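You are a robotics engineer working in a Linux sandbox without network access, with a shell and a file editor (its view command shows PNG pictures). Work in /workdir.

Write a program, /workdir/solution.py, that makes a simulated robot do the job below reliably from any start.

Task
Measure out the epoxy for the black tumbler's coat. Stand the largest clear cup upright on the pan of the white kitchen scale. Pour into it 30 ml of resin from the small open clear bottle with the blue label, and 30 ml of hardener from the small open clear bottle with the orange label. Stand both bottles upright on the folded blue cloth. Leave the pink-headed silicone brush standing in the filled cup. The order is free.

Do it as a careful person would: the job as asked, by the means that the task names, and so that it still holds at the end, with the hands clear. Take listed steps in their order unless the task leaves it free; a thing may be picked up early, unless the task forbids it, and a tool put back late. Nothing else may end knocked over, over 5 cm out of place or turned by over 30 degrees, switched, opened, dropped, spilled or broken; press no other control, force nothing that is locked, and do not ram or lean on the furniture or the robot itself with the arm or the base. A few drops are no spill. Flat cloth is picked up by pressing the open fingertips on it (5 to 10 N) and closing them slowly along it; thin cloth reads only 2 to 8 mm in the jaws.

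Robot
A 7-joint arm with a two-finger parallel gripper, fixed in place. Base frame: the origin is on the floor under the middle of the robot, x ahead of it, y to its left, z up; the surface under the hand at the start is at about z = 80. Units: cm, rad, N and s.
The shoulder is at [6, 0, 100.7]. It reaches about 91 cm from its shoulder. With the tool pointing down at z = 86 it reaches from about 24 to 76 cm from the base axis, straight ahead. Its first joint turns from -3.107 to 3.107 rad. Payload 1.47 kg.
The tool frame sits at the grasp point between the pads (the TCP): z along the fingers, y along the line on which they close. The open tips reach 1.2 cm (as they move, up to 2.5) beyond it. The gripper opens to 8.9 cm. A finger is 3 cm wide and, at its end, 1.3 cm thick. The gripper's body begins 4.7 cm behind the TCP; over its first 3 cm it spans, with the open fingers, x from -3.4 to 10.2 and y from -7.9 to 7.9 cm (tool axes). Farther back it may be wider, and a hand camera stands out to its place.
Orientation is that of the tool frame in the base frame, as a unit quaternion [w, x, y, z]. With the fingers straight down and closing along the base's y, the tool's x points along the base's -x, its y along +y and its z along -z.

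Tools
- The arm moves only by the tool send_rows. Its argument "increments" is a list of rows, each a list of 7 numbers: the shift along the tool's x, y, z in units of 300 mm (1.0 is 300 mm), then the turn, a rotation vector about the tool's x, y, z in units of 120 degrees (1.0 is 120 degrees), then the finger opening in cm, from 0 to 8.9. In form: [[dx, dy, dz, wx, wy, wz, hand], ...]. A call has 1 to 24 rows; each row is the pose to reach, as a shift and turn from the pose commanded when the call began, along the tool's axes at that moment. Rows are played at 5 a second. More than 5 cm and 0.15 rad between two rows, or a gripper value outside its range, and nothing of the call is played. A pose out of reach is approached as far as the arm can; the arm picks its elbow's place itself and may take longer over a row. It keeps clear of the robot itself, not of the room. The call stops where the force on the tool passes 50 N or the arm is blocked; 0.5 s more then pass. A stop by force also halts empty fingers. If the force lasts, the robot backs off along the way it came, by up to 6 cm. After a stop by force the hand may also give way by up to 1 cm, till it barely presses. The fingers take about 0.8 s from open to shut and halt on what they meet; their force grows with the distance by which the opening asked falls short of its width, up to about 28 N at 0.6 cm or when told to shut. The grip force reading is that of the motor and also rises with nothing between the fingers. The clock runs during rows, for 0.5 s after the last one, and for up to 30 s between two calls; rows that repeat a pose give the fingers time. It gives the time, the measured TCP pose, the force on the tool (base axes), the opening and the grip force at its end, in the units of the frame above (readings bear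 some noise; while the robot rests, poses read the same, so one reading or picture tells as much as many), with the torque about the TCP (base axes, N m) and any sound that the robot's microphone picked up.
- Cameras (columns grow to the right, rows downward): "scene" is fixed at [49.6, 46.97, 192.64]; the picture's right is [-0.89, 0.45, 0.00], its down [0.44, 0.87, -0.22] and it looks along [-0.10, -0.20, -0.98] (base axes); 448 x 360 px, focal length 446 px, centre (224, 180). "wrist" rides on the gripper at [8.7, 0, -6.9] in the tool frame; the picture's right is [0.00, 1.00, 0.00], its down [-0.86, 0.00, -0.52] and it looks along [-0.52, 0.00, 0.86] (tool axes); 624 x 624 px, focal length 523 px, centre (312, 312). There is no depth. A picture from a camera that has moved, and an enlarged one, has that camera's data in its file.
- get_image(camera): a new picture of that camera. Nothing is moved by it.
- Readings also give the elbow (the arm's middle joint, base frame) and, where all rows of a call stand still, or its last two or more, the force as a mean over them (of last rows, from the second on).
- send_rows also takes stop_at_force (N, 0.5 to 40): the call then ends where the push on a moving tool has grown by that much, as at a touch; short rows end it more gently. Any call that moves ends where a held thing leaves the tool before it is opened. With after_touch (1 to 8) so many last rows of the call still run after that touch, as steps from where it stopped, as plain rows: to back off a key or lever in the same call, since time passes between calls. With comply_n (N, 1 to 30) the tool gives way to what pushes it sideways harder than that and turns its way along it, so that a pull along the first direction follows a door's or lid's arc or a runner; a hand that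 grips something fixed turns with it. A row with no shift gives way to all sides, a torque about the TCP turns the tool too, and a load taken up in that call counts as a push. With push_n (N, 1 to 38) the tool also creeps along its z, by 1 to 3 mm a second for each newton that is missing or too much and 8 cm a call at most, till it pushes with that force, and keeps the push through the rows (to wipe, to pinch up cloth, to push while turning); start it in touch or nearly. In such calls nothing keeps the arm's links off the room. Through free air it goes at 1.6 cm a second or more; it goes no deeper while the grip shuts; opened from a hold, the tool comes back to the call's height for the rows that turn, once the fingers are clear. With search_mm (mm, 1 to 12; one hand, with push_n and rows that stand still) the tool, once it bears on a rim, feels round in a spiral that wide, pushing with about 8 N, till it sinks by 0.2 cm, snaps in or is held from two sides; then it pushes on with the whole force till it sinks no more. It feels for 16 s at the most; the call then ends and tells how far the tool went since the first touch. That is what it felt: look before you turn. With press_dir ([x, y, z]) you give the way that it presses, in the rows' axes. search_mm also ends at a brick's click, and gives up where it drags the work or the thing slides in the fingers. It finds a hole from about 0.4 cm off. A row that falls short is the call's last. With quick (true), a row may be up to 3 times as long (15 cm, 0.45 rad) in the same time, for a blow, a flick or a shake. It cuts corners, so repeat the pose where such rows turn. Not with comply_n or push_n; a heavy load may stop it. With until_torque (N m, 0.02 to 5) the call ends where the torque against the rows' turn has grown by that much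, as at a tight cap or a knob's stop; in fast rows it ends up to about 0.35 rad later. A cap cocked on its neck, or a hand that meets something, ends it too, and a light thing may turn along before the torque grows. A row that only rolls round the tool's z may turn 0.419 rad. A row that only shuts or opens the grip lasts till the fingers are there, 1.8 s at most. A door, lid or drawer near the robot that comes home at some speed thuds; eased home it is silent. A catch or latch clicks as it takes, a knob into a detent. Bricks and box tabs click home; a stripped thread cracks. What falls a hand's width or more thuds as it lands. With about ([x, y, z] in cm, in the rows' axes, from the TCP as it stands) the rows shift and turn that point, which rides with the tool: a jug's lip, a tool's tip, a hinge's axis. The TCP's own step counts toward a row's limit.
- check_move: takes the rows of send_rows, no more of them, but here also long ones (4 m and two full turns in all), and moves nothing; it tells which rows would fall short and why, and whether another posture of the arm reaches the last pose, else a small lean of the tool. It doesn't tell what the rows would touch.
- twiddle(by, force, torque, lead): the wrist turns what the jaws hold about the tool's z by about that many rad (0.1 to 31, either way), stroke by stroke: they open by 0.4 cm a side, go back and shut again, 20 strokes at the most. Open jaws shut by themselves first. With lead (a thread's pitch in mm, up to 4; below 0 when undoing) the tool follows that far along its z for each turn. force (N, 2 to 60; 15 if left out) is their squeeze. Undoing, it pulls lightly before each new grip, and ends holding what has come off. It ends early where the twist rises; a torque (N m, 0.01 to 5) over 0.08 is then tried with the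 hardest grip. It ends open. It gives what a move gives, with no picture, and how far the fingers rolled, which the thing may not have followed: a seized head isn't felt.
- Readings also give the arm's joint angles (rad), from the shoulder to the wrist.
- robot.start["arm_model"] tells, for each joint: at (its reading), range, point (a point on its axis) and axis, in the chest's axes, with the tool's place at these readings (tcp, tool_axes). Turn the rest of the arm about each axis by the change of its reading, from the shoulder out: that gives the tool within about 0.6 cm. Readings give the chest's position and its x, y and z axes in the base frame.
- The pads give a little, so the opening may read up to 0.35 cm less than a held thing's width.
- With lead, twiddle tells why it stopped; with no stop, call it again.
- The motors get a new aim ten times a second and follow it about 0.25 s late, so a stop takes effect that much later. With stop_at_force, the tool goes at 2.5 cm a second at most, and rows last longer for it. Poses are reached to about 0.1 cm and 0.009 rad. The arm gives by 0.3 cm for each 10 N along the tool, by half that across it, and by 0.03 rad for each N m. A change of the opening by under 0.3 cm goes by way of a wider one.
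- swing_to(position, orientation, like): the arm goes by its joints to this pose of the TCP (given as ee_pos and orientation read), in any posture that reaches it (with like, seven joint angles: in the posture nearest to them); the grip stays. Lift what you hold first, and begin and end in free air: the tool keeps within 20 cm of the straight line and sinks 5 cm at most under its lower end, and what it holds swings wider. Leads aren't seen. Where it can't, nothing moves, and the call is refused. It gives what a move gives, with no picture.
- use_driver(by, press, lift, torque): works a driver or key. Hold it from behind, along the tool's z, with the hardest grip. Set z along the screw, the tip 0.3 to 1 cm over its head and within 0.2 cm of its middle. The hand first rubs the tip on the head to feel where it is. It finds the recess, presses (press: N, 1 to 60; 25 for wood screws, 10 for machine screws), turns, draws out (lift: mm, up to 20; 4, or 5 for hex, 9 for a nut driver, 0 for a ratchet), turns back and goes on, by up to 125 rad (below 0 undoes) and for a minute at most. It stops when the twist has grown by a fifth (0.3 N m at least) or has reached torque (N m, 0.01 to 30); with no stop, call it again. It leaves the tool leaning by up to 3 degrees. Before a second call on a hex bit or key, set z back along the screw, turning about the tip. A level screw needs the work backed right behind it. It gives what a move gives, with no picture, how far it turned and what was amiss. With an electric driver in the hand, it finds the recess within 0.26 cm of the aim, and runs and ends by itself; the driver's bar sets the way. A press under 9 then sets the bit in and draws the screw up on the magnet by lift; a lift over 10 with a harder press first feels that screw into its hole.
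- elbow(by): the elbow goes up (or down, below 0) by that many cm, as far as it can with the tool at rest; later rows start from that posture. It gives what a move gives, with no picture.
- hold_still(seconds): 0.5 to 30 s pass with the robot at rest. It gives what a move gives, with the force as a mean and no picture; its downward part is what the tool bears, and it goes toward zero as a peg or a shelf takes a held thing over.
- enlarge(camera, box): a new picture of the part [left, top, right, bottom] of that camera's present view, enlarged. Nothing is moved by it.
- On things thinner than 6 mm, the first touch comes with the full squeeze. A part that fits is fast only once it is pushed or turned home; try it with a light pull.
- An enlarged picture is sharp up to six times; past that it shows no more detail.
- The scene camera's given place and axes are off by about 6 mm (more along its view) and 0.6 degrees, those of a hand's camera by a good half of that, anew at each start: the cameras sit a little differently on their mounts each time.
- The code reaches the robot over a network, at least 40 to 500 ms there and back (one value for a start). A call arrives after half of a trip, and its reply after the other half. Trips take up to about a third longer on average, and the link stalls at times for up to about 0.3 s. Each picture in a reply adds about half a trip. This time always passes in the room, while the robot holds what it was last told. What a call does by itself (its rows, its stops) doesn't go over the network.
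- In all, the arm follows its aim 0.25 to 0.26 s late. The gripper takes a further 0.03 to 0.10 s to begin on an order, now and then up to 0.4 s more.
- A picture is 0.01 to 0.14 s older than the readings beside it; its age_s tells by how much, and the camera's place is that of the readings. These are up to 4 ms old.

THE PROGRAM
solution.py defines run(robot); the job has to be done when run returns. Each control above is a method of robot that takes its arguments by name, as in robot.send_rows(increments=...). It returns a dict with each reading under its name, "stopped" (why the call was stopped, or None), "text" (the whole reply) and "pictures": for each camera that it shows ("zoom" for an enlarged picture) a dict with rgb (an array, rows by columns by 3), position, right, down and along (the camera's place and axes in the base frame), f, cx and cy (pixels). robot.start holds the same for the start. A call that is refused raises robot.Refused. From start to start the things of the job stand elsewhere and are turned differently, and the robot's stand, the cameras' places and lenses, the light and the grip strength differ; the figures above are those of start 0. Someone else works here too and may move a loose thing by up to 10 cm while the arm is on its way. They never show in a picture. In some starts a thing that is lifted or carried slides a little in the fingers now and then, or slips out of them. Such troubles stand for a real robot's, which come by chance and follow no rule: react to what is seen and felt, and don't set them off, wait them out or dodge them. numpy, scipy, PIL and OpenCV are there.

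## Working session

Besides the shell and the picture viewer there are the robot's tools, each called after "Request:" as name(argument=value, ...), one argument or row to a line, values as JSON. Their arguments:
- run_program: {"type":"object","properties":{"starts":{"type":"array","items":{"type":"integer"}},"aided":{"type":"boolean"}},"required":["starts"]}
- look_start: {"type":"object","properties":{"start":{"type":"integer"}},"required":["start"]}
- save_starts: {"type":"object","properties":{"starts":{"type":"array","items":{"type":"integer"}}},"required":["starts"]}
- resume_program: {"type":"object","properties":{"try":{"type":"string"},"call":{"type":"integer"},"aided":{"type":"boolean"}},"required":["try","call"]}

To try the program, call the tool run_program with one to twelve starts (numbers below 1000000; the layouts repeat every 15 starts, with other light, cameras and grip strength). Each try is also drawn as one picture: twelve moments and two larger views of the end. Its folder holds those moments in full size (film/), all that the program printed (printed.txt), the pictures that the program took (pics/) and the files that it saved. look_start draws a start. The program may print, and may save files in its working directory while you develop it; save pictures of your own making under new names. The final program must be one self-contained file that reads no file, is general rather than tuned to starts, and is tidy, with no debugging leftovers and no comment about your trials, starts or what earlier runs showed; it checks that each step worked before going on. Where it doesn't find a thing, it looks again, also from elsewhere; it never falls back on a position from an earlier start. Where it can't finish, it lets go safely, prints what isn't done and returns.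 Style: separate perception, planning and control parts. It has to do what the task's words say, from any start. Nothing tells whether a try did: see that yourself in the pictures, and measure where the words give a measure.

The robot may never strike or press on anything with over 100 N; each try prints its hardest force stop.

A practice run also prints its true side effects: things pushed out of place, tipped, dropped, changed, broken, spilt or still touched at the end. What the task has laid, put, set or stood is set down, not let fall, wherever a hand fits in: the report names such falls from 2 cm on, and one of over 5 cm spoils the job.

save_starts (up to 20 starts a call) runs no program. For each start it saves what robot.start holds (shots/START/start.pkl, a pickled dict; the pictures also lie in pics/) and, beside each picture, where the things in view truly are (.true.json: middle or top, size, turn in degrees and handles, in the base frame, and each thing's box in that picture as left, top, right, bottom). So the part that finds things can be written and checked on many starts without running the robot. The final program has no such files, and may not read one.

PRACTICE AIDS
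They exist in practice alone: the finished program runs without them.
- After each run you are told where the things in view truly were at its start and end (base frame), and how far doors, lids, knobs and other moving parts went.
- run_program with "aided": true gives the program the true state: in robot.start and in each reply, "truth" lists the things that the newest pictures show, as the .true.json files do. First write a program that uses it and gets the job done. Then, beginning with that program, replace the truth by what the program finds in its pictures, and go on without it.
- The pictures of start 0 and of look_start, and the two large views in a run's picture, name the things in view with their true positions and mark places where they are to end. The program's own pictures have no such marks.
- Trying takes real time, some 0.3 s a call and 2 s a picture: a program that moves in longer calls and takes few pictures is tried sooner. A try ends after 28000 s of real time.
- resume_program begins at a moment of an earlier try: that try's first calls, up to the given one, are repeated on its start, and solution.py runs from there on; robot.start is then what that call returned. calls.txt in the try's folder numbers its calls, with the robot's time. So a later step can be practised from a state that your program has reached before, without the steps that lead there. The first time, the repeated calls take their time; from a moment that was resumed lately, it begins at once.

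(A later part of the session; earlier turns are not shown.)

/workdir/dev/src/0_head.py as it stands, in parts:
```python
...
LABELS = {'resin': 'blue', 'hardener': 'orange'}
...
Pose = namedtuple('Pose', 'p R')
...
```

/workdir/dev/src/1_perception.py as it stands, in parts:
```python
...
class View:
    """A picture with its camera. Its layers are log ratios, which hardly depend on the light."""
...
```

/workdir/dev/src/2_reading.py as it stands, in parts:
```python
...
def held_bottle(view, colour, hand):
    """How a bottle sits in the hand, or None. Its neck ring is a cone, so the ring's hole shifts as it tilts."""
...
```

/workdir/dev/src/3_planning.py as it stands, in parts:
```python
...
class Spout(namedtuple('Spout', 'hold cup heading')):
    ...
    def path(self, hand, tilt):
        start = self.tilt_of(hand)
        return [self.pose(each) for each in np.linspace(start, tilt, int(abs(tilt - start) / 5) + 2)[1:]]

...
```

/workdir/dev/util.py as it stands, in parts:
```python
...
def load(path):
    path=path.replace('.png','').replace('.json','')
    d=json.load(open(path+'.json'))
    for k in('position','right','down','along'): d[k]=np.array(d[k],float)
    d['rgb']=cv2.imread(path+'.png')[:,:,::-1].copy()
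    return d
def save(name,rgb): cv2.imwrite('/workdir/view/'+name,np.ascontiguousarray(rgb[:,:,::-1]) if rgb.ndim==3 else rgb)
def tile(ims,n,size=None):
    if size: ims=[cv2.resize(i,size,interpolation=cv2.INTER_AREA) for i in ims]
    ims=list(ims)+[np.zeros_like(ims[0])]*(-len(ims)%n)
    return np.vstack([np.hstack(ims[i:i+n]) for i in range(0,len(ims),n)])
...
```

```bash
cd /workdir; ls runs/019_start48 runs/019_start48/pics | head -20; cat runs/019_start48/printed.txt; grep -n -E "^> |TRUE|POUR|ring|thud" runs/019_start48/log.txt | cut -c1-170 | grep -v -E "> (drift|choose|make_safe|read_tilted)" | head -170
```

```text
runs/019_start48:
calls.txt
film
film.png
log.txt
pics
printed.txt
solution.py

runs/019_start48/pics:
000_scene.json
000_scene.png
000_wrist.json
000_wrist.png
002_wrist.json
002_wrist.png
005_wrist.json
005_wrist.png
007_wrist.json
007_wrist.png
Setback: stopped in row 7: the held thing left the tool; the commanded pose is now the measured one
Setback: the hardener is not to be seen
Setback: the hardener is not to be seen
Setback: the hardener is not to be seen
Setback: the hardener is not to be seen
Setback: the hardener is not to be seen
Setback: the hardener is not to be seen
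Setback: the brush is not in the fingers
Setback: the brush is not to be seen
Setback: the brush is not to be seen
Setback: the brush is not to be seen
Setback: the brush is not to be seen
Setback: the brush is not to be seen
Setback: the hardener is not to be seen
Poured: 31 g of resin, 31 g of hardener
Not done: pour the hardener and stand its bottle on the cloth; stand the brush in the cup
2:> search
15:> calibrate
47:> cup_is_on_pan
53:> move_cup
77:> take cup
79:> lift
80:    TRUE large mixing cup [55.  24.  84.6] -> [55.1 24.  86.6] -72.0 1
82:    TRUE large mixing cup [55.1 24.  86.6] -> [ 55.1  24.  101. ] -72.0 1
84:    TRUE large mixing cup [ 55.1  24.  101. ] -> [ 37.   25.5 104.1] -55.0 17
90:    TRUE large mixing cup [ 37.   25.5 104.1] -> [ 46.4  39.5 101.1] -53.0 1
92:> set_down
93:    TRUE large mixing cup [ 46.4  39.5 101.1] -> [46.5 39.6 88.8] -54.0 1
96:    TRUE large mixing cup [46.2 39.5 89. ] -> [46.2 39.4 86.4] -54.0 1
102:> cup_is_on_pan
113:> cup_is_on_pan
119:> weigh
121:> take_bottle resin
146:> take resin
149:    ring (array([ 4.05,  0.  , -2.21]), np.float64(29.2))
150:> lift
151:    TRUE fast resin bottle [39.1 52.3 86.9] -> [39.  52.4 88.8] 12.0 0
153:    TRUE fast resin bottle [39.  52.4 88.8] -> [39.1 53.6 86.9] 40.0 0
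163:> cup_is_on_pan
169:> weigh
171:> take_bottle resin
194:> take resin
197:    ring (array([ 3.96,  0.  , -2.22]), np.float64(29.2))
198:> lift
199:    TRUE fast resin bottle [39.1 53.6 86.9] -> [39.1 53.5 88.8] 39.0 0
201:    TRUE fast resin bottle [39.1 53.5 88.8] -> [ 39.1  53.5 104.1] 40.0 0
204:> come_to_cup
205:    TRUE fast resin bottle [ 39.1  53.5 104.1] -> [ 36.5  36.6 100.1] 47.0 0
209:    ring (array([ 3.96,  0.  , -2.2 ]), np.float64(29.2))
210:    ring (array([ 3.96,  0.  , -2.2 ]), np.float64(29.2))
212:    TRUE fast resin bottle [ 36.5  36.6 100.1] -> [38.  36.9 93.9] 72.0 65
215:    ring None
217:    TRUE fast resin bottle [38.2 37.1 94. ] -> [39.1 37.1 93.4] 90.0 80
222:POUR tilt=89.0 shown=18 poured=4 onset=85.6
223:    ring (array([ 3.99,  0.  , -2.21]), np.float64(29.3))
224:    TRUE fast resin bottle [39.1 37.1 93.4] -> [38.2 37.1 94.2] 97.0 84
226:    TRUE fast resin bottle [38.2 37.1 94.2] -> [39.2 37.3 93.5] 97.0 85
231:POUR tilt=93.5 shown=31 poured=17 onset=85.3
232:    ring None
237:POUR tilt=93.8 shown=41 poured=27 onset=85.0
238:    ring None
243:POUR tilt=91.6 shown=43 poured=29 onset=85.3
244:    ring (array([ 3.99,  0.  , -2.2 ]), np.float64(28.3))
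249:POUR tilt=91.7 shown=45 poured=31 onset=85.3
250:    ring None
251:    TRUE fast resin bottle [39.2 37.2 93.5] -> [ 36.5  36.6 100. ] 47.0 0
253:> stand_on_cloth
255:    ring (array([ 3.95,  0.  , -2.23]), np.float64(29.0))
256:    TRUE fast resin bottle [36.5 36.6 99.9] -> [ 36.4  36.5 104.4] 47.0 0
260:    TRUE fast resin bottle [ 36.4  36.5 104.4] -> [ 16.7  62.5 104.2] 62.0 0
263:> set_down
264:    TRUE fast resin bottle [ 16.7  62.4 104.2] -> [16.3 62.1 91.5] 62.0 0
267:    TRUE fast resin bottle [16.4 62.3 91.5] -> [16.4 62.3 88.9] 62.0 0
273:> bottle_is_on_cloth resin
283:> cup_is_on_pan
289:> weigh
291:> take_bottle hardener
315:> take hardener
318:    ring (array([ 3.97,  0.  , -2.41]), np.float64(29.1))
319:> lift
320:    TRUE fast hardener bottle [60.3 11.8 86.9] -> [60.2 11.9 89. ] 82.0 0
322:    TRUE fast hardener bottle [60.2 11.9 89. ] -> [ 60.2  11.8 104.4] 82.0 0
325:> come_to_cup
326:    TRUE fast hardener bottle [ 60.2  11.7 104.4] -> [ 43.4  29.7 100. ] 92.0 0
330:    ring (array([ 3.98, -0.  , -2.36]), np.float64(29.7))
331:    ring (array([ 3.98, -0.  , -2.36]), np.float64(29.7))
333:    TRUE fast hardener bottle [ 43.4  29.7 100. ] -> [43.6 31.2 93.8] 114.0 66
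336:    ring (array([ 3.95, -0.  , -2.33]), np.float64(30.2))
338:    TRUE fast hardener bottle [43.6 31.4 94. ] -> [43.9 32.3 93.4] 136.0 80
343:POUR tilt=89.0 shown=53 poured=8 onset=83.5
344:    ring (array([ 3.98, -0.  , -2.33]), np.float64(28.4))
349:POUR tilt=92.0 shown=65 poured=20 onset=83.5
350:    ring (array([ 3.96,  0.  , -2.35]), np.float64(28.6))
355:POUR tilt=91.4 shown=71 poured=26 onset=83.8
356:    ring (array([ 3.95, -0.  , -2.33]), np.float64(28.7))
361:POUR tilt=90.5 shown=74 poured=29 onset=83.8
362:    ring None
367:POUR tilt=90.0 shown=76 poured=31 onset=83.6
368:    ring None
369:    TRUE fast hardener bottle [44.  32.2 93.4] -> [ 43.2  29.9 100.1] 92.0 0
371:> stand_on_cloth
373:    ring (array([ 3.93,  0.  , -2.44]), np.float64(54.3))
374:    TRUE fast hardener bottle [ 43.2  29.8 100.1] -> [ 43.1  29.8 104.3] 92.0 0
378:    TRUE fast hardener bottle [ 43.1  29.8 104.3] -> [ 24.   54.4 104.6] 145.0 24
381:> set_down
382:    TRUE fast hardener bottle [ 23.9  54.4 104.5] -> [24.  54.4 91.8] 145.0 24
384:    TRUE fast hardener bottle [24.  54.4 91.8] -> [24.  54.6 89.1] 145.0 24
386:    TRUE fast hardener bottle [24.  54.6 89.1] -> [24.4 53.6 89.2] 143.0 17
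388:    TRUE fast hardener bottle [24.4 53.6 89.2] -> [27.4 42.4 82.6] -170.0 90
392:> bottle_is_on_cloth hardener
408:> search
472:> bottle_is_on_cloth hardener
487:> search
551:> bottle_is_on_cloth hardener
566:> search
630:> bottle_is_on_cloth hardener
645:> search
709:> bottle_is_on_cloth hardener
724:> search
788:> bottle_is_on_cloth hardener
803:> search
867:> brush_is_in_cup
869:> move_brush
874:> weigh
899:> take brush
902:> brush_hold
904:> lift
905:    TRUE silicone brush [64.2  6.2 80.6] -> [64.3  6.2 82.5] -44.0 90
907:    TRUE silicone brush [64.3  6.2 82.5] -> [58.2 -0.3 83.8] -39.0 75
910:    TRUE silicone brush [58.2 -0.3 83.8] -> [56.4  1.9  0.6] -140.0 90
912:    TRUE silicone brush [56.4  1.9  0.6] -> [52.9 -0.8  0.6] -146.0 90
915:> brush_is_in_cup
925:> weigh
928:> move_brush
931:> weigh
947:> search
1011:> brush_is_in_cup
1020:> weigh
1023:> move_brush
1026:> weigh
1042:> search
1106:> brush_is_in_cup
1115:> weigh
1118:> move_brush
1121:> weigh
1137:> search
1201:> brush_is_in_cup
1210:> weigh
1213:> move_brush
1216:> weigh
1232:> search
1296:> brush_is_in_cup
1305:> weigh
1308:> move_brush
1311:> weigh
1327:> search
1391:> brush_is_in_cup
1400:> weigh
1405:> cup_is_on_pan
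1410:> bottle_is_on_cloth resin
1416:> bottle_is_on_cloth hardener
1431:> search
1495:> brush_is_in_cup
1504:> weigh
```

```bash
cd /workdir; sed -n 146,160p runs/019_start48/log.txt | cut -c1-220; echo ....; sed -n 867,916p runs/019_start48/log.txt | cut -c1-230; grep -n -i -E "drop|fall|fell" runs/019_start48/calls.txt | head
```

```text
> take resin
  #80 send_ n=2 t=132.3 p=[38.93, 52.33, 87.53] o=5.17 F=[-0.5, -0.7, 0.7] q=[ 0.93  0.49  0.36  1.95 -1.61  1.02  2.27]  
  #81 image wrist
    ring (array([ 4.05,  0.  , -2.21]), np.float64(29.2))
> lift
    TRUE fast resin bottle [39.1 52.3 86.9] -> [39.  52.4 88.8] 12.0 0
  #82 send_ n=2 t=133.9 p=[38.85, 52.39, 89.47] o=5.17 F=[-0.3, -0.1, -2.1] q=[ 0.92  0.45  0.38  1.95 -1.58  1.02  2.22]  
    TRUE fast resin bottle [39.  52.4 88.8] -> [39.1 53.6 86.9] 40.0 0
  #83 send_ n=7 t=137.0 p=[38.84, 52.46, 104.99] o=0.0 F=[0.1, 0.0, -0.3] q=[ 0.87  0.21  0.43  1.87 -1.31  1.03  1.86] stopped in row 7: the held thing left the tool; the commanded pose is now the measured one 
> make_safe
  #84 hold_ n=0 t=138.2 p=[38.84, 52.46, 105.0] o=0.0 F=[-0.1, 0.1, 0.0] q=[ 0.87  0.21  0.43  1.87 -1.31  1.03  1.86]  
  #85 send_ n=2 t=140.0 p=[38.84, 52.46, 105.0] o=7.52 F=[-0.3, 0.9, 0.0] q=[ 0.87  0.21  0.43  1.87 -1.31  1.03  1.86]  
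  #86 send_ n=5 t=141.7 p=[31.08, 51.49, 109.57] o=7.52 F=[-0.1, -0.7, 0.4] q=[ 0.94  0.07  0.51  1.9  -1.18  1.18  1.81]  
  #87 swing n=0 t=144.7 p=[18.66, 52.97, 112.04] o=7.52 F=[-0.5, -0.7, -0.7] q=[ 1.3  -0.17  0.04  2.    0.01  0.78 -0.  ]  
  #88 send_ n=2 t=146.0 p=[18.68, 52.97, 112.04] o=8.89 F=[0.8, -0.4, -0.7] q=[ 1.3  -0.17  0.04  2.    0.01  0.78 -0.  ]  
....
> brush_is_in_cup
< brush_is_in_cup False
> move_brush
  #501 swing n=0 t=1068.3 p=[37.16, 30.13, 106.02] o=8.89 F=[-0.2, 0.0, -0.3] q=[-0.07 -0.72  0.68  2.44  0.72  0.84 -0.53]  
  #502 elbow n=0 t=1069.7 p=[37.14, 30.14, 105.97] o=8.89 F=[0.3, 0.4, 0.1] q=[ 0.39 -0.57  0.34  2.47  0.33  0.69 -0.24]  
  #503 image wrist
    saw scale [46.61 39.55 81.8 ] s=0.92 err=0.12 | cup [46.23 39.36 81.8 ] s=0.75 err=0.05  1.7s
> weigh
< weigh 76
  #504 swing n=0 t=1074.2 p=[58.3, 5.71, 106.1] o=8.89 F=[0.1, -0.4, -0.4] q=[ 0.09 -0.21  0.02  2.21  0.01  0.61 -0.  ]  
  #505 image wrist
    saw brush [69.59 11.7  80.  ] s=0.29 err=0.02  1.8s
> choose brush
< choose (array([61.44,  3.41, 82.87]), 42, 0.0)
  #507 send_ n=6 t=1079.7 p=[61.4, 3.23, 104.84] o=3.38 F=[0.4, -0.2, 0.4] q=[ 0.18 -0.02 -0.25  1.98  0.55  0.86 -1.17]  
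> drift brush
  #508 image wrist
    saw brush [69.58 11.67 80.  ] s=0.27 err=0.01 (of ('brush',)) 0.3s
< drift [-0.01 -0.03  0.  ]
  #509 send_ n=5 t=1082.1 p=[61.35, 3.43, 88.93] o=3.38 F=[0.1, -0.6, -0.5] q=[ 0.16  0.2  -0.19  2.16  0.89  0.57 -1.53]  
> drift brush
  #510 image wrist
    saw brush [69.59 11.66 80.  ] s=0.27 err=0.02 (of ('brush',)) 0.2s
< drift [ 0.   -0.05  0.  ]
  #511 send_ n=2 t=1083.9 p=[61.36, 3.34, 86.53] o=3.38 F=[0.0, 0.4, 1.1] q=[ 0.14  0.25 -0.17  2.16  0.97  0.53 -1.61]  
> drift brush
  #512 image wrist
    saw brush [69.54 11.65 80.  ] s=0.26 err=0.05 (of ('brush',)) 0.1s
< drift [-0.04 -0.05  0.  ]
  #513 send_ n=2 t=1085.5 p=[61.41, 3.38, 84.04] o=3.38 F=[-0.4, 0.5, 0.9] q=[ 0.13  0.3  -0.14  2.15  1.05  0.5  -1.68]  
  #514 send_ n=11 t=1087.7 p=[61.45, 3.38, 82.91] o=3.38 F=[0.1, -0.6, 0.0] q=[ 0.12  0.33 -0.13  2.15  1.09  0.49 -1.72] stopped in row 7: the force on the tool changed by as much as was asked; the commanded pose now lies on the 
  #515 send_ n=1 t=1088.6 p=[61.4, 3.26, 83.1] o=3.38 F=[-0.1, -0.5, 1.1] q=[ 0.12  0.33 -0.13  2.15  1.07  0.49 -1.72]  
> take brush
  #516 send_ n=2 t=1090.1 p=[61.35, 3.33, 83.11] o=1.09 F=[1.0, 0.6, 0.8] q=[ 0.12  0.33 -0.13  2.15  1.07  0.49 -1.72]  
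  #517 image wrist
> brush_hold
< brush_hold Hold(point=array([8.53, 0.  , 8.39]), pitch=1.0122909661567112)
> lift
    TRUE silicone brush [64.2  6.2 80.6] -> [64.3  6.2 82.5] -44.0 90
  #518 send_ n=2 t=1091.8 p=[61.48, 3.32, 85.05] o=1.09 F=[-0.9, 0.4, -0.1] q=[ 0.13  0.28 -0.15  2.15  1.01  0.51 -1.66]  
    TRUE silicone brush [64.3  6.2 82.5] -> [58.2 -0.3 83.8] -39.0 75
  #519 send_ n=8 t=1094.2 p=[61.38, 3.18, 104.92] o=0.01 F=[0.1, 0.3, -1.2] q=[ 0.14 -0.01 -0.22  1.97  0.55  0.88 -1.16]  
> make_safe
    TRUE silicone brush [58.2 -0.3 83.8] -> [56.4  1.9  0.6] -140.0 90
  #520 hold_ n=0 t=1095.4 p=[61.46, 3.24, 104.91] o=0.01 F=[0.1, -0.1, -0.4] q=[ 0.14 -0.01 -0.22  1.97  0.55  0.88 -1.16]  
    TRUE silicone brush [56.4  1.9  0.6] -> [52.9 -0.8  0.6] -146.0 90
  #521 send_ n=2 t=1097.0 p=[61.47, 3.24, 104.92] o=3.41 F=[0.2, -0.2, -0.3] q=[ 0.14 -0.01 -0.22  1.97  0.55  0.88 -1.16]  
  #522 send_ n=3 t=1098.4 p=[61.41, 3.32, 110.87] o=3.41 F=[1.1, -0.2, 0.6] q=[ 0.14 -0.03 -0.22  1.83  0.49  1.02 -1.07]  
> brush_is_in_cup
  #523 swing n=0 t=1100.5 p=[41.89, 35.14, 106.0] o=3.41 F=[-0.6, 1.0, 0.2] q=[ 0.03 -0.38  0.68  2.27  0.42  0.66 -0.3 ]  
```

```bash
cd /workdir; for r in runs/0{12,13,19}_*; do echo $r; grep -h -E "left the tool" $r/log.txt | cut -c1-150; done; ls runs/019_start48/film
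```

```text
runs/012_start16
runs/012_start17
runs/012_start18
runs/012_start19
runs/012_start20
runs/012_start22
runs/012_start23
runs/012_start24
runs/013_start30
runs/013_start31
runs/013_start36
runs/013_start40
  #139 send_ n=7 t=237.8 p=[53.66, 11.33, 102.99] o=0.01 F=[-0.6, -0.8, 0.1] q=[ 1.46 -1.09 -1.34  2.44 -0.33  0.43 -0.9 ] stopped in row 7: the held 
runs/019_start40
  #193 send_ n=8 t=322.0 p=[58.08, -0.16, 98.65] o=0.0 F=[-0.7, 0.2, 1.2] q=[-0.25 -0.05  0.1   2.17  0.66  0.78 -1.37] stopped in row 7: the held thi
runs/019_start47
runs/019_start48
  #83 send_ n=7 t=137.0 p=[38.84, 52.46, 104.99] o=0.0 F=[0.1, 0.0, -0.3] q=[ 0.87  0.21  0.43  1.87 -1.31  1.03  1.86] stopped in row 7: the held thi
runs/019_start49
runs/019_start50
runs/019_start52
runs/019_start53
runs/019_start54
00_0s.png
01_57s.png
02_105s.png
03_186s.png
04_289s.png
05_437s.png
06_648s.png
07_807s.png
08_1002s.png
09_1309s.png
10_1613s.png
11_1917s.png
```

View /workdir/runs/019_start48/film.png

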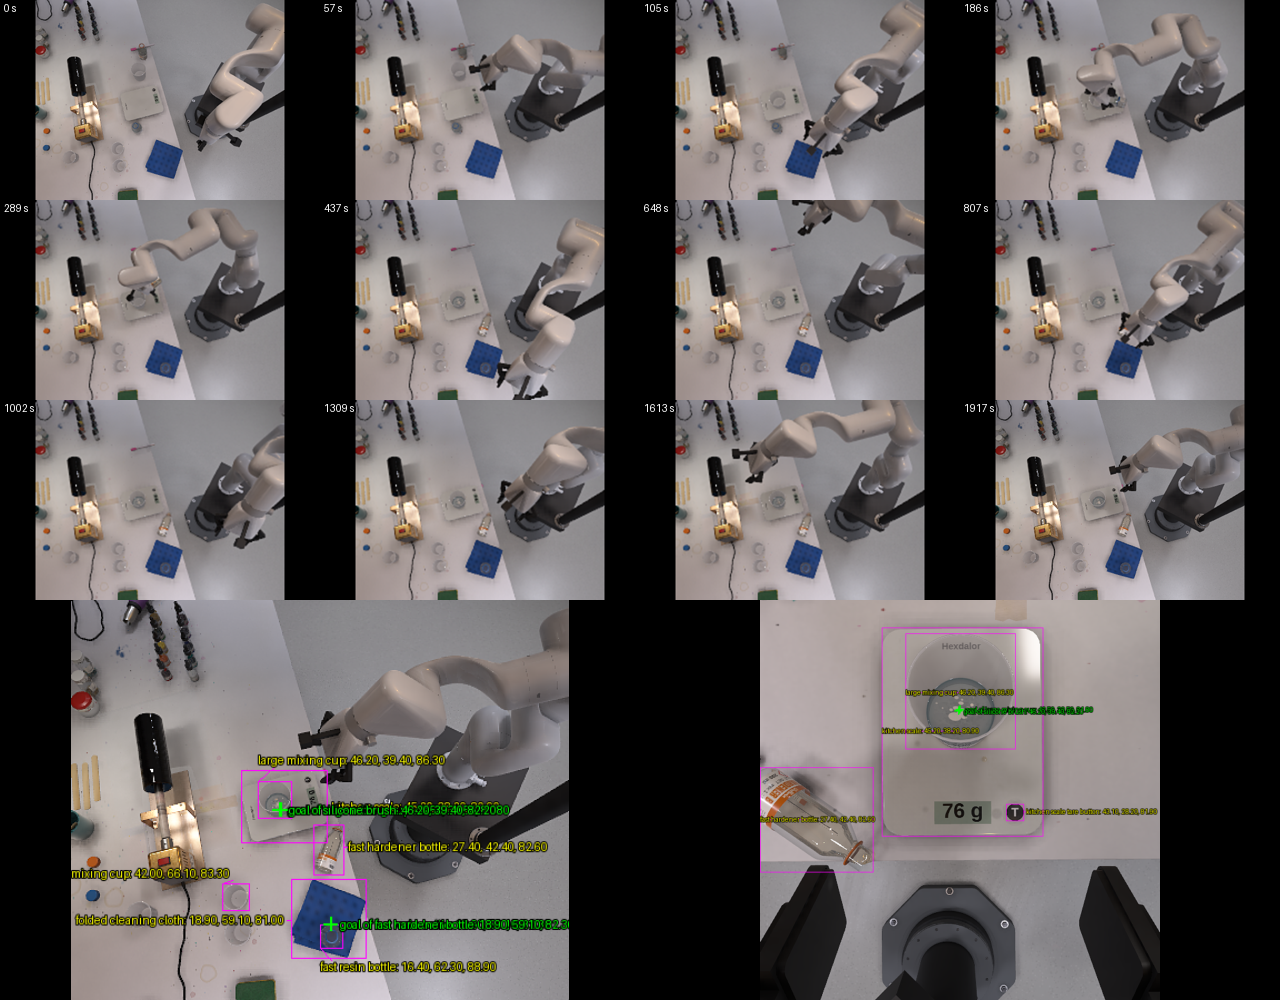

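```bash
cd /workdir; for r in 013_start40 019_start40; do echo $r; grep -B8 -A6 -E "left the tool" runs/$r/log.txt | cut -c1-130 | sed -e 's/ q=\[.*//'; done
```

```text
013_start40
  #135 send_ n=1 t=232.4 p=[53.46, 11.45, 87.5] o=7.54 F=[0.4, 0.5, 0.4]
> take hardener
  #136 send_ n=2 t=234.4 p=[53.46, 11.44, 87.51] o=5.13 F=[-0.2, -0.7, 0.0]
  #137 image wrist
> bottle_hold
< bottle_hold Hold(point=array([ 4.21,  0.  , -2.4 ]), pitch=np.float64(0.5235987755982988))
> lift
  #138 send_ n=2 t=235.7 p=[53.56, 11.46, 89.36] o=5.13 F=[-0.3, -0.1, -2.0]
  #139 send_ n=7 t=237.8 p=[53.66, 11.33, 102.99] o=0.01 F=[-0.6, -0.8, 0.1]
> make_safe
  #140 hold_ n=0 t=239.0 p=[53.65, 11.32, 102.88] o=0.01 F=[-0.1, -0.2, -0.3]
  #141 send_ n=2 t=240.6 p=[53.65, 11.32, 102.88] o=7.65 F=[0.5, -1.0, -1.3]
  #142 send_ n=5 t=242.2 p=[50.04, 4.42, 107.3] o=7.65 F=[-0.3, -0.3, 0.6]
  #143 swing n=0 t=245.2 p=[16.48, 50.27, 112.01] o=7.65 F=[-0.4, -0.5, 0.4]
  #144 send_ n=2 t=247.2 p=[16.4, 50.3, 112.04] o=8.85 F=[-0.1, 0.7, -0.3]
019_start40
  #190 send_ n=2 t=318.7 p=[58.05, -0.13, 83.13] o=1.03 F=[-0.6, 0.7, 0.0]
  #191 image wrist
> brush_hold
< brush_hold Hold(point=array([8.47, 0.  , 8.29]), pitch=1.0122909661567112)
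> lift
    TRUE silicone brush [60.7  2.6 80.6] -> [60.5  2.5 82.5] -44.0 90
  #192 send_ n=2 t=320.0 p=[57.92, -0.21, 85.08] o=1.03 F=[-0.1, -0.1, 0.6]
    TRUE silicone brush [60.5  2.5 82.5] -> [59.7  1.5 80.6] -43.0 90
  #193 send_ n=8 t=322.0 p=[58.08, -0.16, 98.65] o=0.0 F=[-0.7, 0.2, 1.2]
> make_safe
  #194 hold_ n=0 t=323.1 p=[57.96, -0.14, 98.21] o=0.0 F=[-0.6, 0.8, 0.4]
  #195 send_ n=2 t=324.6 p=[57.97, -0.14, 98.21] o=3.39 F=[0.0, -0.2, -0.7]
  #196 send_ n=3 t=325.8 p=[58.0, -0.23, 104.23] o=3.39 F=[-0.2, -0.3, -0.6]
> brush_is_in_cup
  #197 swing n=0 t=327.5 p=[38.66, 31.68, 106.0] o=3.39 F=[-0.3, -0.1, 0.5]
```

```bash
cd /workdir; for r in runs/0{12,13,14,17,19}_*; do echo -n "$r: "; grep -h -E "^< brush_hold" $r/log.txt | python3 -c "
import sys,re
for l in sys.stdin:
    v=[float(x) for x in re.findall(r'-?\d+\.\d*',l.replace('float64',''))]; print(f'({v[0]:.1f},{v[1]:.1f},{v[2]:.1f} p{v[3]*57.3:.0f})',end=' ')
print()"; done; echo; for r in runs/019_*; do echo $r; grep -A200 "> take brush" $r/log.txt | grep -E "TRUE silicone" | awk '{print $(NF-4),$(NF-3),$(NF-2),$(NF-1),$NF}' | head -8 | tr '\n' '|'; echo; done
```

```text
runs/012_start16: (8.5,0.0,8.3 p58) (8.4,-0.1,8.5 p57) (8.5,-0.0,8.4 p57) 
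runs/012_start17: (8.6,0.0,8.3 p58) (8.5,-0.0,8.6 p57) (8.6,0.0,8.4 p58) 
runs/012_start18: (8.5,0.0,8.3 p58) (8.4,-0.2,8.6 p57) (8.5,-0.2,8.3 p58) 
runs/012_start19: (8.5,0.0,8.3 p58) (8.5,-0.1,8.8 p56) (8.6,-0.2,8.6 p57) 
runs/012_start20: (8.5,0.0,8.3 p58) (8.4,0.0,8.6 p57) (8.6,0.0,8.4 p58) 
runs/012_start22: (8.3,0.0,8.4 p58) (8.2,-0.1,9.1 p54) (8.3,0.0,8.7 p57) 
runs/012_start23: (8.6,0.0,8.3 p58) (8.5,0.0,8.6 p57) (8.6,0.1,8.1 p59) 
runs/012_start24: (8.5,0.0,8.3 p58) (8.4,-0.1,8.6 p57) (8.5,-0.0,8.3 p58) 
runs/013_start30: (8.6,0.0,8.4 p58) (8.6,-0.0,8.4 p58) (8.6,0.0,8.3 p59) 
runs/013_start31: (8.5,0.0,8.3 p58) (8.3,0.1,9.1 p54) (8.4,-0.0,8.6 p56) 
runs/013_start36: (8.5,0.0,8.3 p58) (8.5,0.0,8.3 p58) (8.5,-0.0,8.3 p58) 
runs/013_start40: (8.6,0.0,8.3 p58) (8.6,-0.0,8.5 p57) (8.6,-0.1,8.4 p58) 
runs/014_start40: 
runs/017_start40: 
runs/019_start40: (8.5,0.0,8.3 p58) (8.6,0.0,8.1 p58) (3.7,-0.0,13.2 p24) (3.7,-0.1,13.2 p24) 
runs/019_start47: (8.6,0.0,8.3 p58) (8.0,-0.1,9.7 p51) (8.2,-0.1,9.0 p54) 
runs/019_start48: (8.5,0.0,8.4 p58) 
runs/019_start49: (8.5,0.0,8.3 p58) (8.6,-0.1,8.4 p58) (8.6,-0.0,8.1 p59) 
runs/019_start50: (8.5,0.0,8.3 p58) (7.9,0.1,9.6 p51) (8.0,0.1,9.0 p54) 
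runs/019_start52: (8.5,0.0,8.3 p58) (7.9,0.1,9.5 p52) (8.0,0.1,9.2 p53) 
runs/019_start53: (8.5,0.0,8.4 p58) (8.4,-0.0,8.9 p56) (8.6,-0.0,8.4 p58) 
runs/019_start54: (8.5,0.0,8.4 p58) (8.6,0.1,8.6 p57) (8.6,0.1,8.3 p58) 

runs/019_start40
[60.5 2.5 82.5] -44.0 90|[59.7 1.5 80.6] -43.0 90|[59.8 1.4 82.4] -43.0 90|59.4 1.2 100.5] -42.0 60|39.4 31.6 100.3] -30.0 59|[40.7 32. 98.5] -30.0 56|[41.9 33.8 90.8] -30.0 33|[41.9 33.9 89.3] -30.0 33|
runs/019_start47
[64.2 -1. 82.5] -44.0 90|64. -0.8 102.5] -45.0 86|43.3 28.6 102.5] -37.0 86|[44.5 28.9 98.3] -42.0 56|[45.8 30.6 90.8] -44.0 30|[45.7 30.6 89.1] -44.0 30|
runs/019_start48
[64.3 6.2 82.5] -44.0 90|[58.2 -0.3 83.8] -39.0 75|[56.4 1.9 0.6] -140.0 90|[52.9 -0.8 0.6] -146.0 90|
runs/019_start49
[64.2 6.2 82.6] -44.0 89|64.2 6. 102.7] -44.0 89|43.6 35.5 102.5] -31.0 89|[44.9 35.9 98.2] -37.0 51|[45.9 38. 90.7] -40.0 28|[45.9 37.9 89.2] -40.0 28|
runs/019_start50
[68.9 -4.1 82.5] -48.0 89|68.8 -4.1 102.5] -48.0 89|26.8 102. ] -38.0 85|[40.8 25.5 98.6] -42.0 54|[42. 27.4 90.6] -45.0 25|[42. 27.3 89.3] -45.0 26|
runs/019_start52
[60.7 2.6 82.6] -44.0 90|60.7 2.7 102.2] -45.0 86|39.5 32.5 102.2] -31.0 86|[40.6 33. 98.3] -36.0 54|[41.7 34.9 90.8] -39.0 31|35. 89. ] -39.0 31|
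runs/019_start53
[64.1 6.2 82.6] -45.0 90|64.1 6.2 102.6] -45.0 90|43.3 35.6 102.5] -30.0 89|[44.4 36. 98.3] -36.0 54|[45.6 37.9 90.8] -39.0 30|[45.6 37.9 89.1] -39.0 30|
runs/019_start54
[67.7 2.6 82.5] -44.0 90|67.9 2.5 102.4] -44.0 89|46.7 32.6 102.4] -36.0 90|[47.9 32.4 98.4] -42.0 52|[49.1 34.6 90.9] -45.0 29|[49.1 34.5 89.1] -45.0 30|grep: runs/014_start40/log.txt: No such file or directory
grep: runs/017_start40/log.txt: No such file or directory
```

```bash
cd /workdir; python3 - <<'E'
import json,glob
import numpy as np
for s in range(15):
    t={}
    for f in glob.glob(f'shots/{s}/pics/*.true.json'):
        for x in json.load(open(f))['things']: t.setdefault(x['name'],x)
    b=t.get('silicone brush'); sc=t.get('kitchen scale')
    print(s,b and (b['centre'],b['yaw'],b['size']), sc and (sc['centre'],sc['yaw']))
print(list(t))
E
```

```text
0 ([67.7, 2.7, 80.5], -45.0, [1.9, 1.1, 15.5]) ([48.8, 34.6, 80.9], -45.0)
1 ([64.1, -0.8, 80.5], -45.0, [1.9, 1.1, 15.5]) ([45.3, 31.1, 80.9], -45.0)
2 ([64.1, -0.8, 80.5], -45.0, [1.9, 1.1, 15.5]) ([45.2, 31.1, 80.9], -45.0)
3 ([64.1, 6.2, 80.5], -45.0, [1.9, 1.1, 15.5]) None
4 ([64.1, 6.2, 80.5], -45.0, [1.9, 1.1, 15.5]) ([45.2, 38.2, 80.9], -45.0)
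5 ([60.6, -4.4, 80.5], -45.0, [1.9, 1.1, 15.5]) None
6 ([60.6, -4.4, 80.5], -45.0, [1.9, 1.1, 15.5]) None
7 ([60.6, 2.7, 80.5], -45.0, [1.9, 1.1, 15.5]) None
8 ([64.1, 6.2, 80.5], -45.0, [1.9, 1.1, 15.5]) ([45.2, 38.2, 80.9], -45.0)
9 ([67.7, 2.7, 80.5], -45.0, [1.9, 1.1, 15.5]) ([48.8, 34.7, 80.9], -45.0)
10 ([60.6, 2.7, 80.5], -45.0, [1.9, 1.1, 15.5]) None
11 ([64.1, 6.2, 80.5], -45.0, [1.9, 1.1, 15.5]) None
12 ([53.5, 2.7, 80.5], -45.0, [1.9, 1.1, 15.5]) ([34.6, 34.7, 80.9], -45.0)
13 ([60.6, -4.4, 80.5], -45.0, [1.9, 1.1, 15.5]) ([41.7, 27.6, 80.9], -45.0)
14 ([57.1, 6.2, 80.5], -45.0, [1.9, 1.1, 15.5]) None
['large mixing cup', 'kitchen scale pan', 'fast resin bottle', 'folded cleaning cloth', 'fast hardener bottle', 'silicone brush', 'big cup']
```

```bash
cd /workdir; for r in runs/0{12,13,19}_*; do echo "$r: "; grep -h -B3 -A1 "> take brush" $r/log.txt | grep send_ | sed -E 's/.*n=([0-9]+) t=[^ ]* p=\[([^]]*)\] o=([^ ]*) F=\[([^]]*)\].*\](.{0,20}).*/ n\1 [\2] o\3 \5/' | tr '\n' '|'; echo; done; head -c 1500 runs/019_start48/calls.txt; grep -n "" runs/019_start48/calls.txt | sed -n 505,520p | cut -c1-400
```

```text
runs/012_start16: 
 n1 [61.52, -3.62, 82.99] o3.37   |
runs/012_start17: 
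 n4 [61.46, -3.77, 84.11] o3.4   | n11 [61.49, -3.73, 82.91] o3.4  stopped in row 7: t| n1 [61.35, -3.75, 83.03] o3.4   | n2 [61.39, -3.76, 82.98] o1.05   |
runs/012_start18: 
 n1 [61.31, 3.44, 84.06] o3.42   | n11 [61.38, 3.43, 82.89] o3.42  stopped in row 9: t| n1 [61.29, 3.33, 83.0] o3.42   | n2 [61.31, 3.33, 83.01] o0.0   | n1 [68.32, 4.18, 84.13] o3.35   | n12 [68.34, 4.14, 82.89] o3.35  stopped in row 9: t| n1 [68.33, 4.13, 83.0] o3.35   | n2 [68.32, 4.16, 83.0] o1.11   |
runs/012_start19: 
 n1 [61.35, 3.34, 84.0] o3.34   | n11 [61.44, 3.37, 82.88] o3.34  stopped in row 7: t| n1 [61.27, 3.33, 83.08] o3.34   | n2 [61.26, 3.36, 83.05] o1.07   |
runs/012_start20: 
 n1 [63.37, -6.37, 82.99] o3.44   |
runs/012_start22: 
 n1 [57.9, -0.18, 83.01] o3.34   |
runs/012_start23: 
 n1 [61.51, 3.17, 82.98] o3.45   |
runs/012_start24: 
 n4 [64.96, -0.26, 84.01] o3.39   | n11 [64.92, -0.22, 82.9] o3.39  stopped in row 7: t| n1 [64.97, -0.2, 83.08] o3.39   | n2 [64.98, -0.17, 83.13] o1.1   |
runs/013_start30: 
 n2 [65.1, -0.06, 84.11] o3.43   | n11 [65.06, -0.06, 82.89] o3.43  stopped in row 7: t| n1 [64.94, -0.18, 83.01] o3.43   | n2 [64.94, -0.19, 83.03] o1.1   |
runs/013_start31: 
 n2 [61.54, -3.87, 84.06] o3.41   | n11 [61.56, -3.78, 82.88] o3.41  stopped in row 8: t| n1 [61.5, -3.84, 83.01] o3.41   | n2 [61.51, -3.83, 83.03] o1.06   |
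runs/013_start36: 
 n2 [58.03, -7.37, 84.13] o3.44   | n12 [58.04, -7.41, 82.87] o3.44  stopped in row 9: t| n1 [57.99, -7.23, 82.97] o3.44   | n2 [57.99, -7.24, 82.97] o1.06   |
runs/013_start40: 
 n1 [57.88, -0.19, 84.03] o3.39   | n11 [57.91, -0.16, 82.88] o3.39  stopped in row 7: t| n1 [57.92, -0.16, 83.12] o3.39   | n2 [57.91, -0.16, 83.11] o1.1   |
runs/019_start40: 
 n1 [58.12, -0.06, 84.07] o3.38   | n11 [57.98, -0.09, 82.89] o3.38  stopped in row 7: t| n1 [58.02, -0.27, 83.1] o3.38   | n2 [58.05, -0.13, 83.13] o1.03   | n1 [57.21, -1.42, 83.99] o3.4   | n11 [57.26, -1.51, 82.62] o3.4  stopped in row 10: | n1 [57.18, -1.33, 82.83] o3.4   | n2 [57.18, -1.35, 82.82] o1.06   |
runs/019_start47: 
 n2 [61.44, -3.79, 83.98] o3.4   | n11 [61.53, -3.76, 82.89] o3.4  stopped in row 9: t| n1 [61.47, -3.68, 83.0] o3.4   | n2 [61.41, -3.75, 82.98] o1.13   |
runs/019_start48: 
 n2 [61.41, 3.38, 84.04] o3.38   | n11 [61.45, 3.38, 82.91] o3.38  stopped in row 7: t| n1 [61.4, 3.26, 83.1] o3.38   | n2 [61.35, 3.33, 83.11] o1.09   |
runs/019_start49: 
 n2 [61.54, 3.4, 84.16] o3.41   | n12 [61.5, 3.49, 82.91] o3.41  stopped in row 8: t| n1 [61.53, 3.39, 82.99] o3.41   | n2 [61.53, 3.41, 83.01] o1.07   |
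runs/019_start50: 
 n2 [65.95, -6.53, 83.96] o3.38   | n11 [66.0, -6.47, 82.88] o3.38  stopped in row 9: t| n1 [66.01, -6.53, 83.01] o3.38   | n2 [66.02, -6.52, 83.03] o1.07   |
runs/019_start52: 
 n2 [57.88, -0.29, 84.08] o3.43   | n11 [57.95, -0.29, 82.89] o3.43  stopped in row 7: t| n1 [57.97, -0.32, 83.02] o3.43   | n2 [57.96, -0.31, 83.03] o1.1   |
runs/019_start53: 
 n2 [61.36, 3.42, 84.04] o3.33   | n11 [61.42, 3.51, 82.89] o3.33  stopped in row 7: t| n1 [61.34, 3.41, 82.99] o3.33   | n2 [61.35, 3.41, 83.0] o1.09   |
runs/019_start54: 
 n2 [65.02, -0.11, 84.13] o3.41   | n12 [65.0, -0.16, 82.87] o3.41  stopped in row 8: t| n1 [65.02, -0.2, 83.08] o3.41   | n2 [65.03, -0.2, 83.09] o1.08   |
1 2.7 s swing_to
2 3.0 s get_image
3 7.9 s swing_to
4 8.2 s get_image
5 12.4 s swing_to
6 12.8 s get_image
7 17.8 s swing_to
8 18.0 s get_image
9 22.3 s swing_to
10 23.8 s elbow
11 24.0 s get_image
12 30.1 s send_rows
13 31.4 s elbow
14 31.7 s get_image
15 34.2 s swing_to
16 35.6 s elbow
17 35.9 s get_image
18 39.0 s send_rows
19 39.2 s get_image
20 42.4 s swing_to
21 43.6 s elbow
22 43.9 s get_image
23 47.2 s swing_to
24 48.2 s elbow
25 48.4 s get_image
26 52.1 s swing_to
27 52.3 s get_image
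28 57.2 s swing_to
29 58.8 s elbow
30 59.0 s get_image
31 62.7 s swing_to
32 63.9 s elbow
33 64.1 s get_image
34 66.8 s check_move
35 68.3 s send_rows
36 68.5 s get_image
37 71.0 s send_rows
38 71.3 s get_image
39 72.9 s send_rows
40 73.8 s send_rows
41 74.0 s get_image
42 75.8 s send_rows
43 77.3 s send_rows
44 78.4 s send_rows
45 80.4 s send_rows
46 82.4 s send_rows
47 82.7 s get_image
48 83.5 s check_move
49 85.3 s send_rows
50 87.0 s send_rows
51 87.9 s send_rows
52 91.2 s send_rows
53 92.7 s send_rows
54 94.2 s send_rows
55 95.5 s send_rows
56 97.5 s swing_to
57 99.0 s elbow
58 100.7 s send_rows
59 101.0 s get_image
60 105.0 s swing_to
61 105.2 s get_image
62 109.6 s swing_to
63 111.1 s elbow
64 111.3 s get_image
65 115.2 s swing_to
66 115.4 s get_image
67 117.4 s check_move
68 120.7 s send_rows
69 121.0 s get_image
70 123.9 s send_rows
71 124.9 s send_rows
72 125.1 s get_image
73 126.7 s send_rows
74 127.8 s send_rows
75 128.0 s get_image
76 129.8 s send_rows
77 130.8 s send_rows
7505:505 1079.7 s send_rows
506:506 1080.0 s get_image
507:507 1082.1 s send_rows
508:508 1082.4 s get_image
509:509 1083.9 s send_rows
510:510 1084.1 s get_image
511:511 1085.5 s send_rows
512:512 1087.7 s send_rows
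513:513 1088.6 s send_rows
514:514 1090.1 s send_rows
515:515 1090.3 s get_image
516:516 1091.8 s send_rows
517:517 1094.2 s send_rows
518:518 1095.4 s hold_still
519:519 1097.0 s send_rows
520:520 1098.4 s send_rows
```

```bash
cd /workdir; python3 - <<'E'
import sys; sys.path.insert(0,'dev')
from util import *
import re
ims=[]
for run in ('019_start48','019_start40','019_start47'):
    L=open(f'runs/{run}/log.txt').read().split('\n')
    fs=sorted(glob.glob(f'runs/{run}/pics/*_wrist.png'),key=lambda f:int(os.path.basename(f).split('_')[0]))[1:]
    k=-1; want=[]
    for l in L:
        if 'image wrist' in l: k+=1
        if l.startswith('> brush_hold'): want.append(k)
    print(run,[fs[k] for k in want])
    ims+=[load(fs[k])['rgb'] for k in want[:3]]
save('a.png',tile(ims,4,(400,400)))
E
```

```text
019_start48 ['runs/019_start48/pics/573_wrist.png']
019_start40 ['runs/019_start40/pics/223_wrist.png', 'runs/019_start40/pics/256_wrist.png', 'runs/019_start40/pics/262_wrist.png', 'runs/019_start40/pics/265_wrist.png']
019_start47 ['runs/019_start47/pics/228_wrist.png', 'runs/019_start47/pics/232_wrist.png', 'runs/019_start47/pics/236_wrist.png']
```

View /workdir/view/a.png

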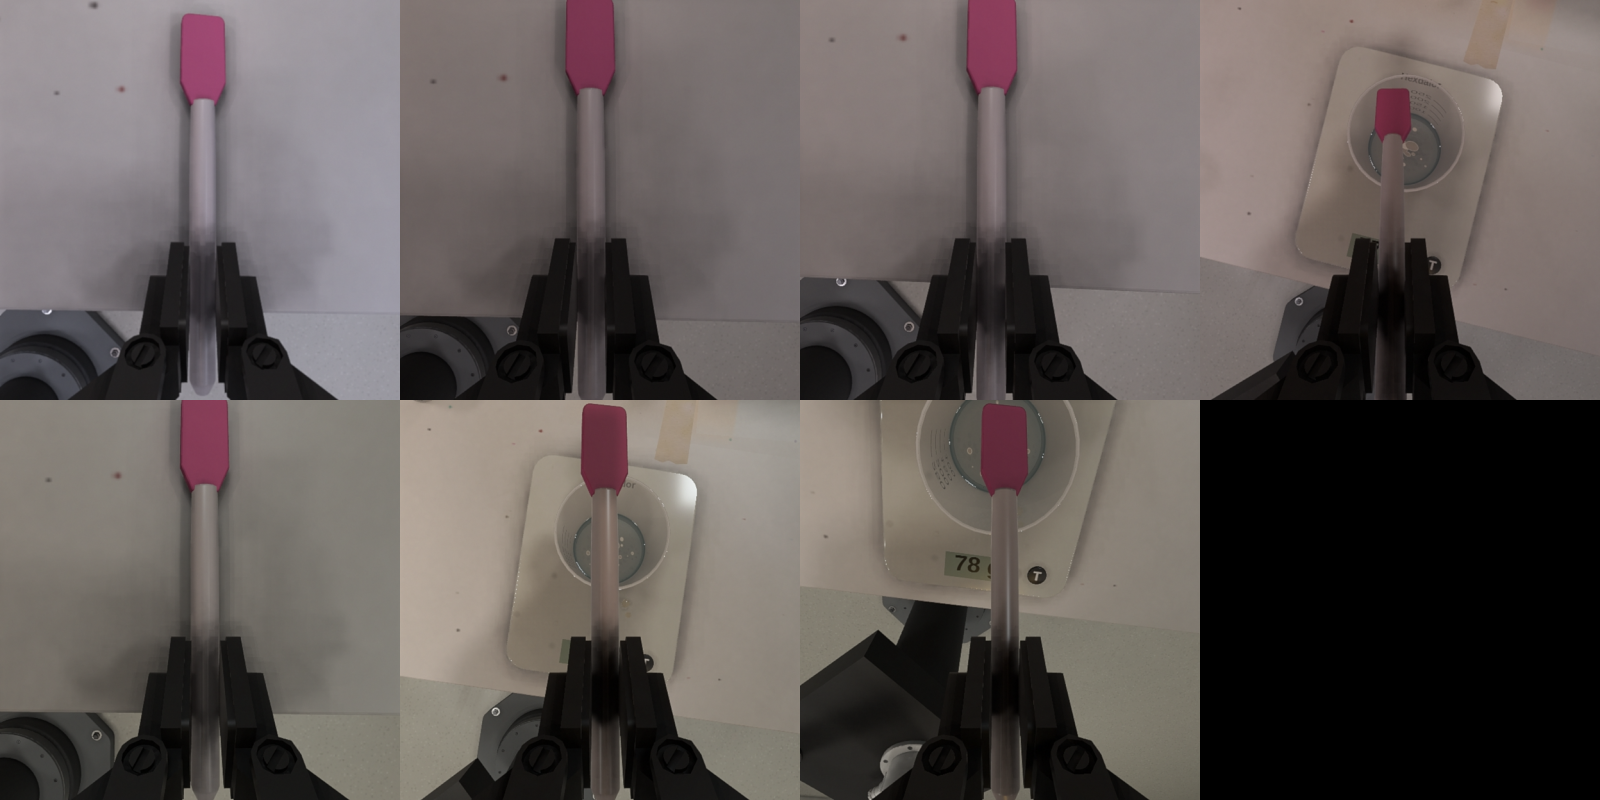

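```bash
cd /workdir; cat dev/tr.py; cat > dev/tr3.py <<'E'
import sys; sys.path.insert(0,'/workdir/dev')
from tp import *
exec(open('/workdir/dev/src/2_reading.py').read())
def hand_of(v):
    A=np.array([[0,1,0],[-0.857,0,-0.515],[-0.515,0,0.857]]); R=v.axes.T@A
    return Pose(v.eye-R@np.array([8.7,0,-6.9]),R)
def data(tag='a'):
    for f in sorted(glob.glob(f'/workdir/dev/data/held_{tag}_*.pkl')):
        for run,fn,name,m,v,p in pickle.load(open(f,'rb')):
            p=dict(p); p['rgb']=cv2.imdecode(p['rgb'],1)
            yield run,fn,name,m,v,p
if __name__=='__main__':
    last=None; t0=time.time()
    for run,fn,name,m,v,p in data(*sys.argv[1:]):
        r=held_bottle(View(p,m),LABELS[name],hand_of(View(p)))
        if (run,name)!=last: print('\n',run,name,end=': '); last=(run,name)
        print(f'{np.degrees(r.pitch):.1f}/{np.degrees(np.arctan2(-r.point[2],r.point[0])):.0f}/{np.linalg.norm(r.point):.2f}' if r else 'N'+os.path.basename(fn)[:3],end=' ')
    print(time.time()-t0)
E
python3 dev/tr3.py
```

```text
import sys; sys.path.insert(0,'dev')
from tp import *
exec(open('/workdir/dev/src/2_reading.py').read()+open('/workdir/dev/src/3_planning.py').read())
D=[]
for s in (41,42,43,44):
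    for name,pic,hand,m,b in pickle.load(open(f'dev/data/rings{s}.pkl','rb')):
        v=View(pic,m); hand=Pose(*hand); D.append((s,name,v,hand,(b+RING_HEIGHT*UP-hand.p)@hand.R,hand_pitch(hand)))
def edge(v,c,hand,thr=0.45):
    mask=(cv2.GaussianBlur(v.colours[c],(0,0),1)>thr).astype(np.uint8)
    n,l,st,_=cv2.connectedComponentsWithStats(mask); k=1+st[1:,4].argmax()
    e=np.vstack(cv2.findContours((l==k).astype(np.uint8),cv2.RETR_LIST,cv2.CHAIN_APPROX_NONE)[0])[::3,0]
    e=e[np.all((e>1)&(e<622),1)]
    return (v.eye-hand.p)@hand.R,np.column_stack([(e-v.centre)/v.focal,np.ones(len(e))])@v.axes@hand.R
def sdf(x,eye,rays,c):
    ax=np.array([np.cos(x[3]),0,-np.sin(x[3])])
    def r(h):
        o=x[:3]+h*ax; return np.linalg.norm(eye+rays*((o-eye)@ax/(rays@ax))[:,None]-o,axis=1)
    return np.maximum(np.minimum(r(c[2]),r(c[3]))-c[0],c[1]-np.maximum(r(c[4]),r(c[5])))
if __name__=='__main__':
    E=[edge(v,LABELS[n],h) for s,n,v,h,p,a in D]
    c=np.array([1.45,1.12,0,-0.1,0.2,-0.1]); X=[np.array([*d[4],d[5]]) for d in D]
    for it in range(12):
        X=[np.append(least_squares(lambda y:sdf(np.append(y,x[3]),*e,c),x[:3],loss='cauchy',f_scale=0.02).x,x[3]) for x,e in zip(X,E)]
        off=np.mean([(x[:3]-d[4])@[np.cos(x[3]),0,-np.sin(x[3])] for x,d in zip(X,D)])
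        c=least_squares(lambda c:np.concatenate([sdf(x,*e,c) for x,e in zip(X,E)]),c,loss='cauchy',f_scale=0.02).x
    print(c.round(3).tolist(),off)
    for d,e,x in zip(D,E,X):
        f=least_squares(lambda y:sdf(y,*e,c),[*d[4],deg(30)],loss='cauchy',f_scale=0.02)
        print(f'{np.degrees(f.x[3]-d[5]):+.1f}/{np.mean(abs(f.fun)<0.025):.2f}',end=' ')
        if [id(q) for q in D].index(id(d))%9==8: print(d[0],d[1],f.x[:3]-d[4])

 019_start40 resin: 29.3/30/4.87 27.9/30/4.87 28.4/30/4.89 29.0/30/4.87 28.8/30/4.86 29.0/30/4.86 27.1/30/4.87 27.9/30/4.87 27.7/30/4.87 27.8/30/4.89 
 019_start40 hardener: 29.2/29/4.71 29.6/29/4.72 29.9/29/4.71 29.7/29/4.70 30.1/29/4.70 29.8/29/4.70 29.5/29/4.70 29.4/29/4.71 29.6/29/4.73 
 019_start47 resin: 29.3/28/4.65 28.7/28/4.68 29.4/28/4.70 29.0/28/4.68 29.2/28/4.67 29.0/28/4.68 28.5/28/4.68 28.6/28/4.68 28.8/30/4.69 
 019_start47 hardener: 29.1/31/4.61 30.2/31/4.60 30.2/31/4.61 58.2/32/4.57 58.7/33/4.56 58.8/32/4.57 57.5/32/4.57 55.9/32/4.57 28.8/32/4.66 
 019_start48 resin: 29.2/28/4.66 29.2/29/4.58 29.2/29/4.59 N137 29.4/29/4.59 N145 N147 28.4/29/4.59 28.9/29/4.59 29.1/29/4.61 
 019_start48 hardener: 29.1/30/4.68 29.8/30/4.67 30.1/30/4.66 28.5/30/4.66 28.6/30/4.66 28.7/30/4.66 N208 N210 54.5/30/4.67 
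 019_start49 resin: 30.0/31/4.73 28.2/31/4.77 28.8/31/4.80 59.2/32/4.72 55.0/32/4.75 55.3/32/4.76 28.7/31/4.73 29.3/31/4.78 29.3/31/4.78 29.8/31/4.77 29.4/31/4.78 29.4/31/4.78 29.6/31/4.78 29.2/31/4.78 28.9/31/4.79 28.9/31/4.79 28.3/31/4.80 55.8/32/4.76 55.2/32/4.76 56.3/32/4.75 28.4/31/4.73 30.2/31/4.71 28.0/31/4.79 N221 28.3/29/4.81 28.9/29/4.83 29.5/29/4.82 29.4/29/4.82 29.8/29/4.82 29.5/29/4.82 29.4/29/4.82 28.9/29/4.83 
 019_start50 resin: 29.3/29/4.78 28.6/29/4.80 28.8/29/4.83 28.4/29/4.80 28.7/29/4.79 28.5/29/4.80 28.6/29/4.80 27.5/29/4.81 28.2/29/4.81 27.6/27/4.82 
 019_start50 hardener: 28.7/29/4.71 30.0/30/4.67 30.0/30/4.68 29.2/30/4.67 29.3/30/4.67 29.3/30/4.68 29.3/30/4.68 54.7/30/4.71 
 019_start52 resin: 29.2/28/4.62 28.7/28/4.63 29.3/28/4.64 59.4/29/4.60 30.5/28/4.62 54.4/29/4.62 54.6/29/4.63 54.5/29/4.62 54.5/29/4.61 29.2/28/4.64 30.5/32/4.57 30.6/32/4.57 30.5/32/4.58 30.5/32/4.58 30.5/32/4.58 30.7/32/4.57 51.9/33/4.56 52.6/33/4.57 29.0/29/4.65 28.8/29/4.67 29.1/28/4.68 28.9/28/4.74 29.2/34/4.30 31.4/34/4.30 28.8/29/4.57 28.3/29/4.59 32.5/33/4.49 28.9/29/4.59 28.5/29/4.61 29.4/29/4.61 28.5/29/4.59 28.9/32/4.41 
 019_start53 resin: 30.2/29/4.74 28.8/29/4.79 29.3/29/4.80 29.7/29/4.78 29.9/29/4.77 28.8/29/4.77 29.0/29/4.78 28.9/29/4.79 28.8/29/4.79 
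 019_start53 hardener: 29.9/28/4.74 29.9/28/4.76 29.9/28/4.77 29.8/28/4.75 29.5/28/4.75 29.2/28/4.75 29.4/28/4.76 29.7/28/4.81 
 019_start54 resin: 29.6/31/4.72 28.4/31/4.75 29.6/31/4.76 N120 28.6/31/4.74 28.8/31/4.74 58.6/32/4.70 28.5/31/4.76 28.1/31/4.77 
 019_start54 hardener: 29.4/29/4.79 29.5/29/4.80 29.8/29/4.78 29.5/29/4.78 29.5/29/4.78 29.2/29/4.79 29.4/29/4.80 29.2/29/4.79 29.2/29/4.82 48.618489503860474
```

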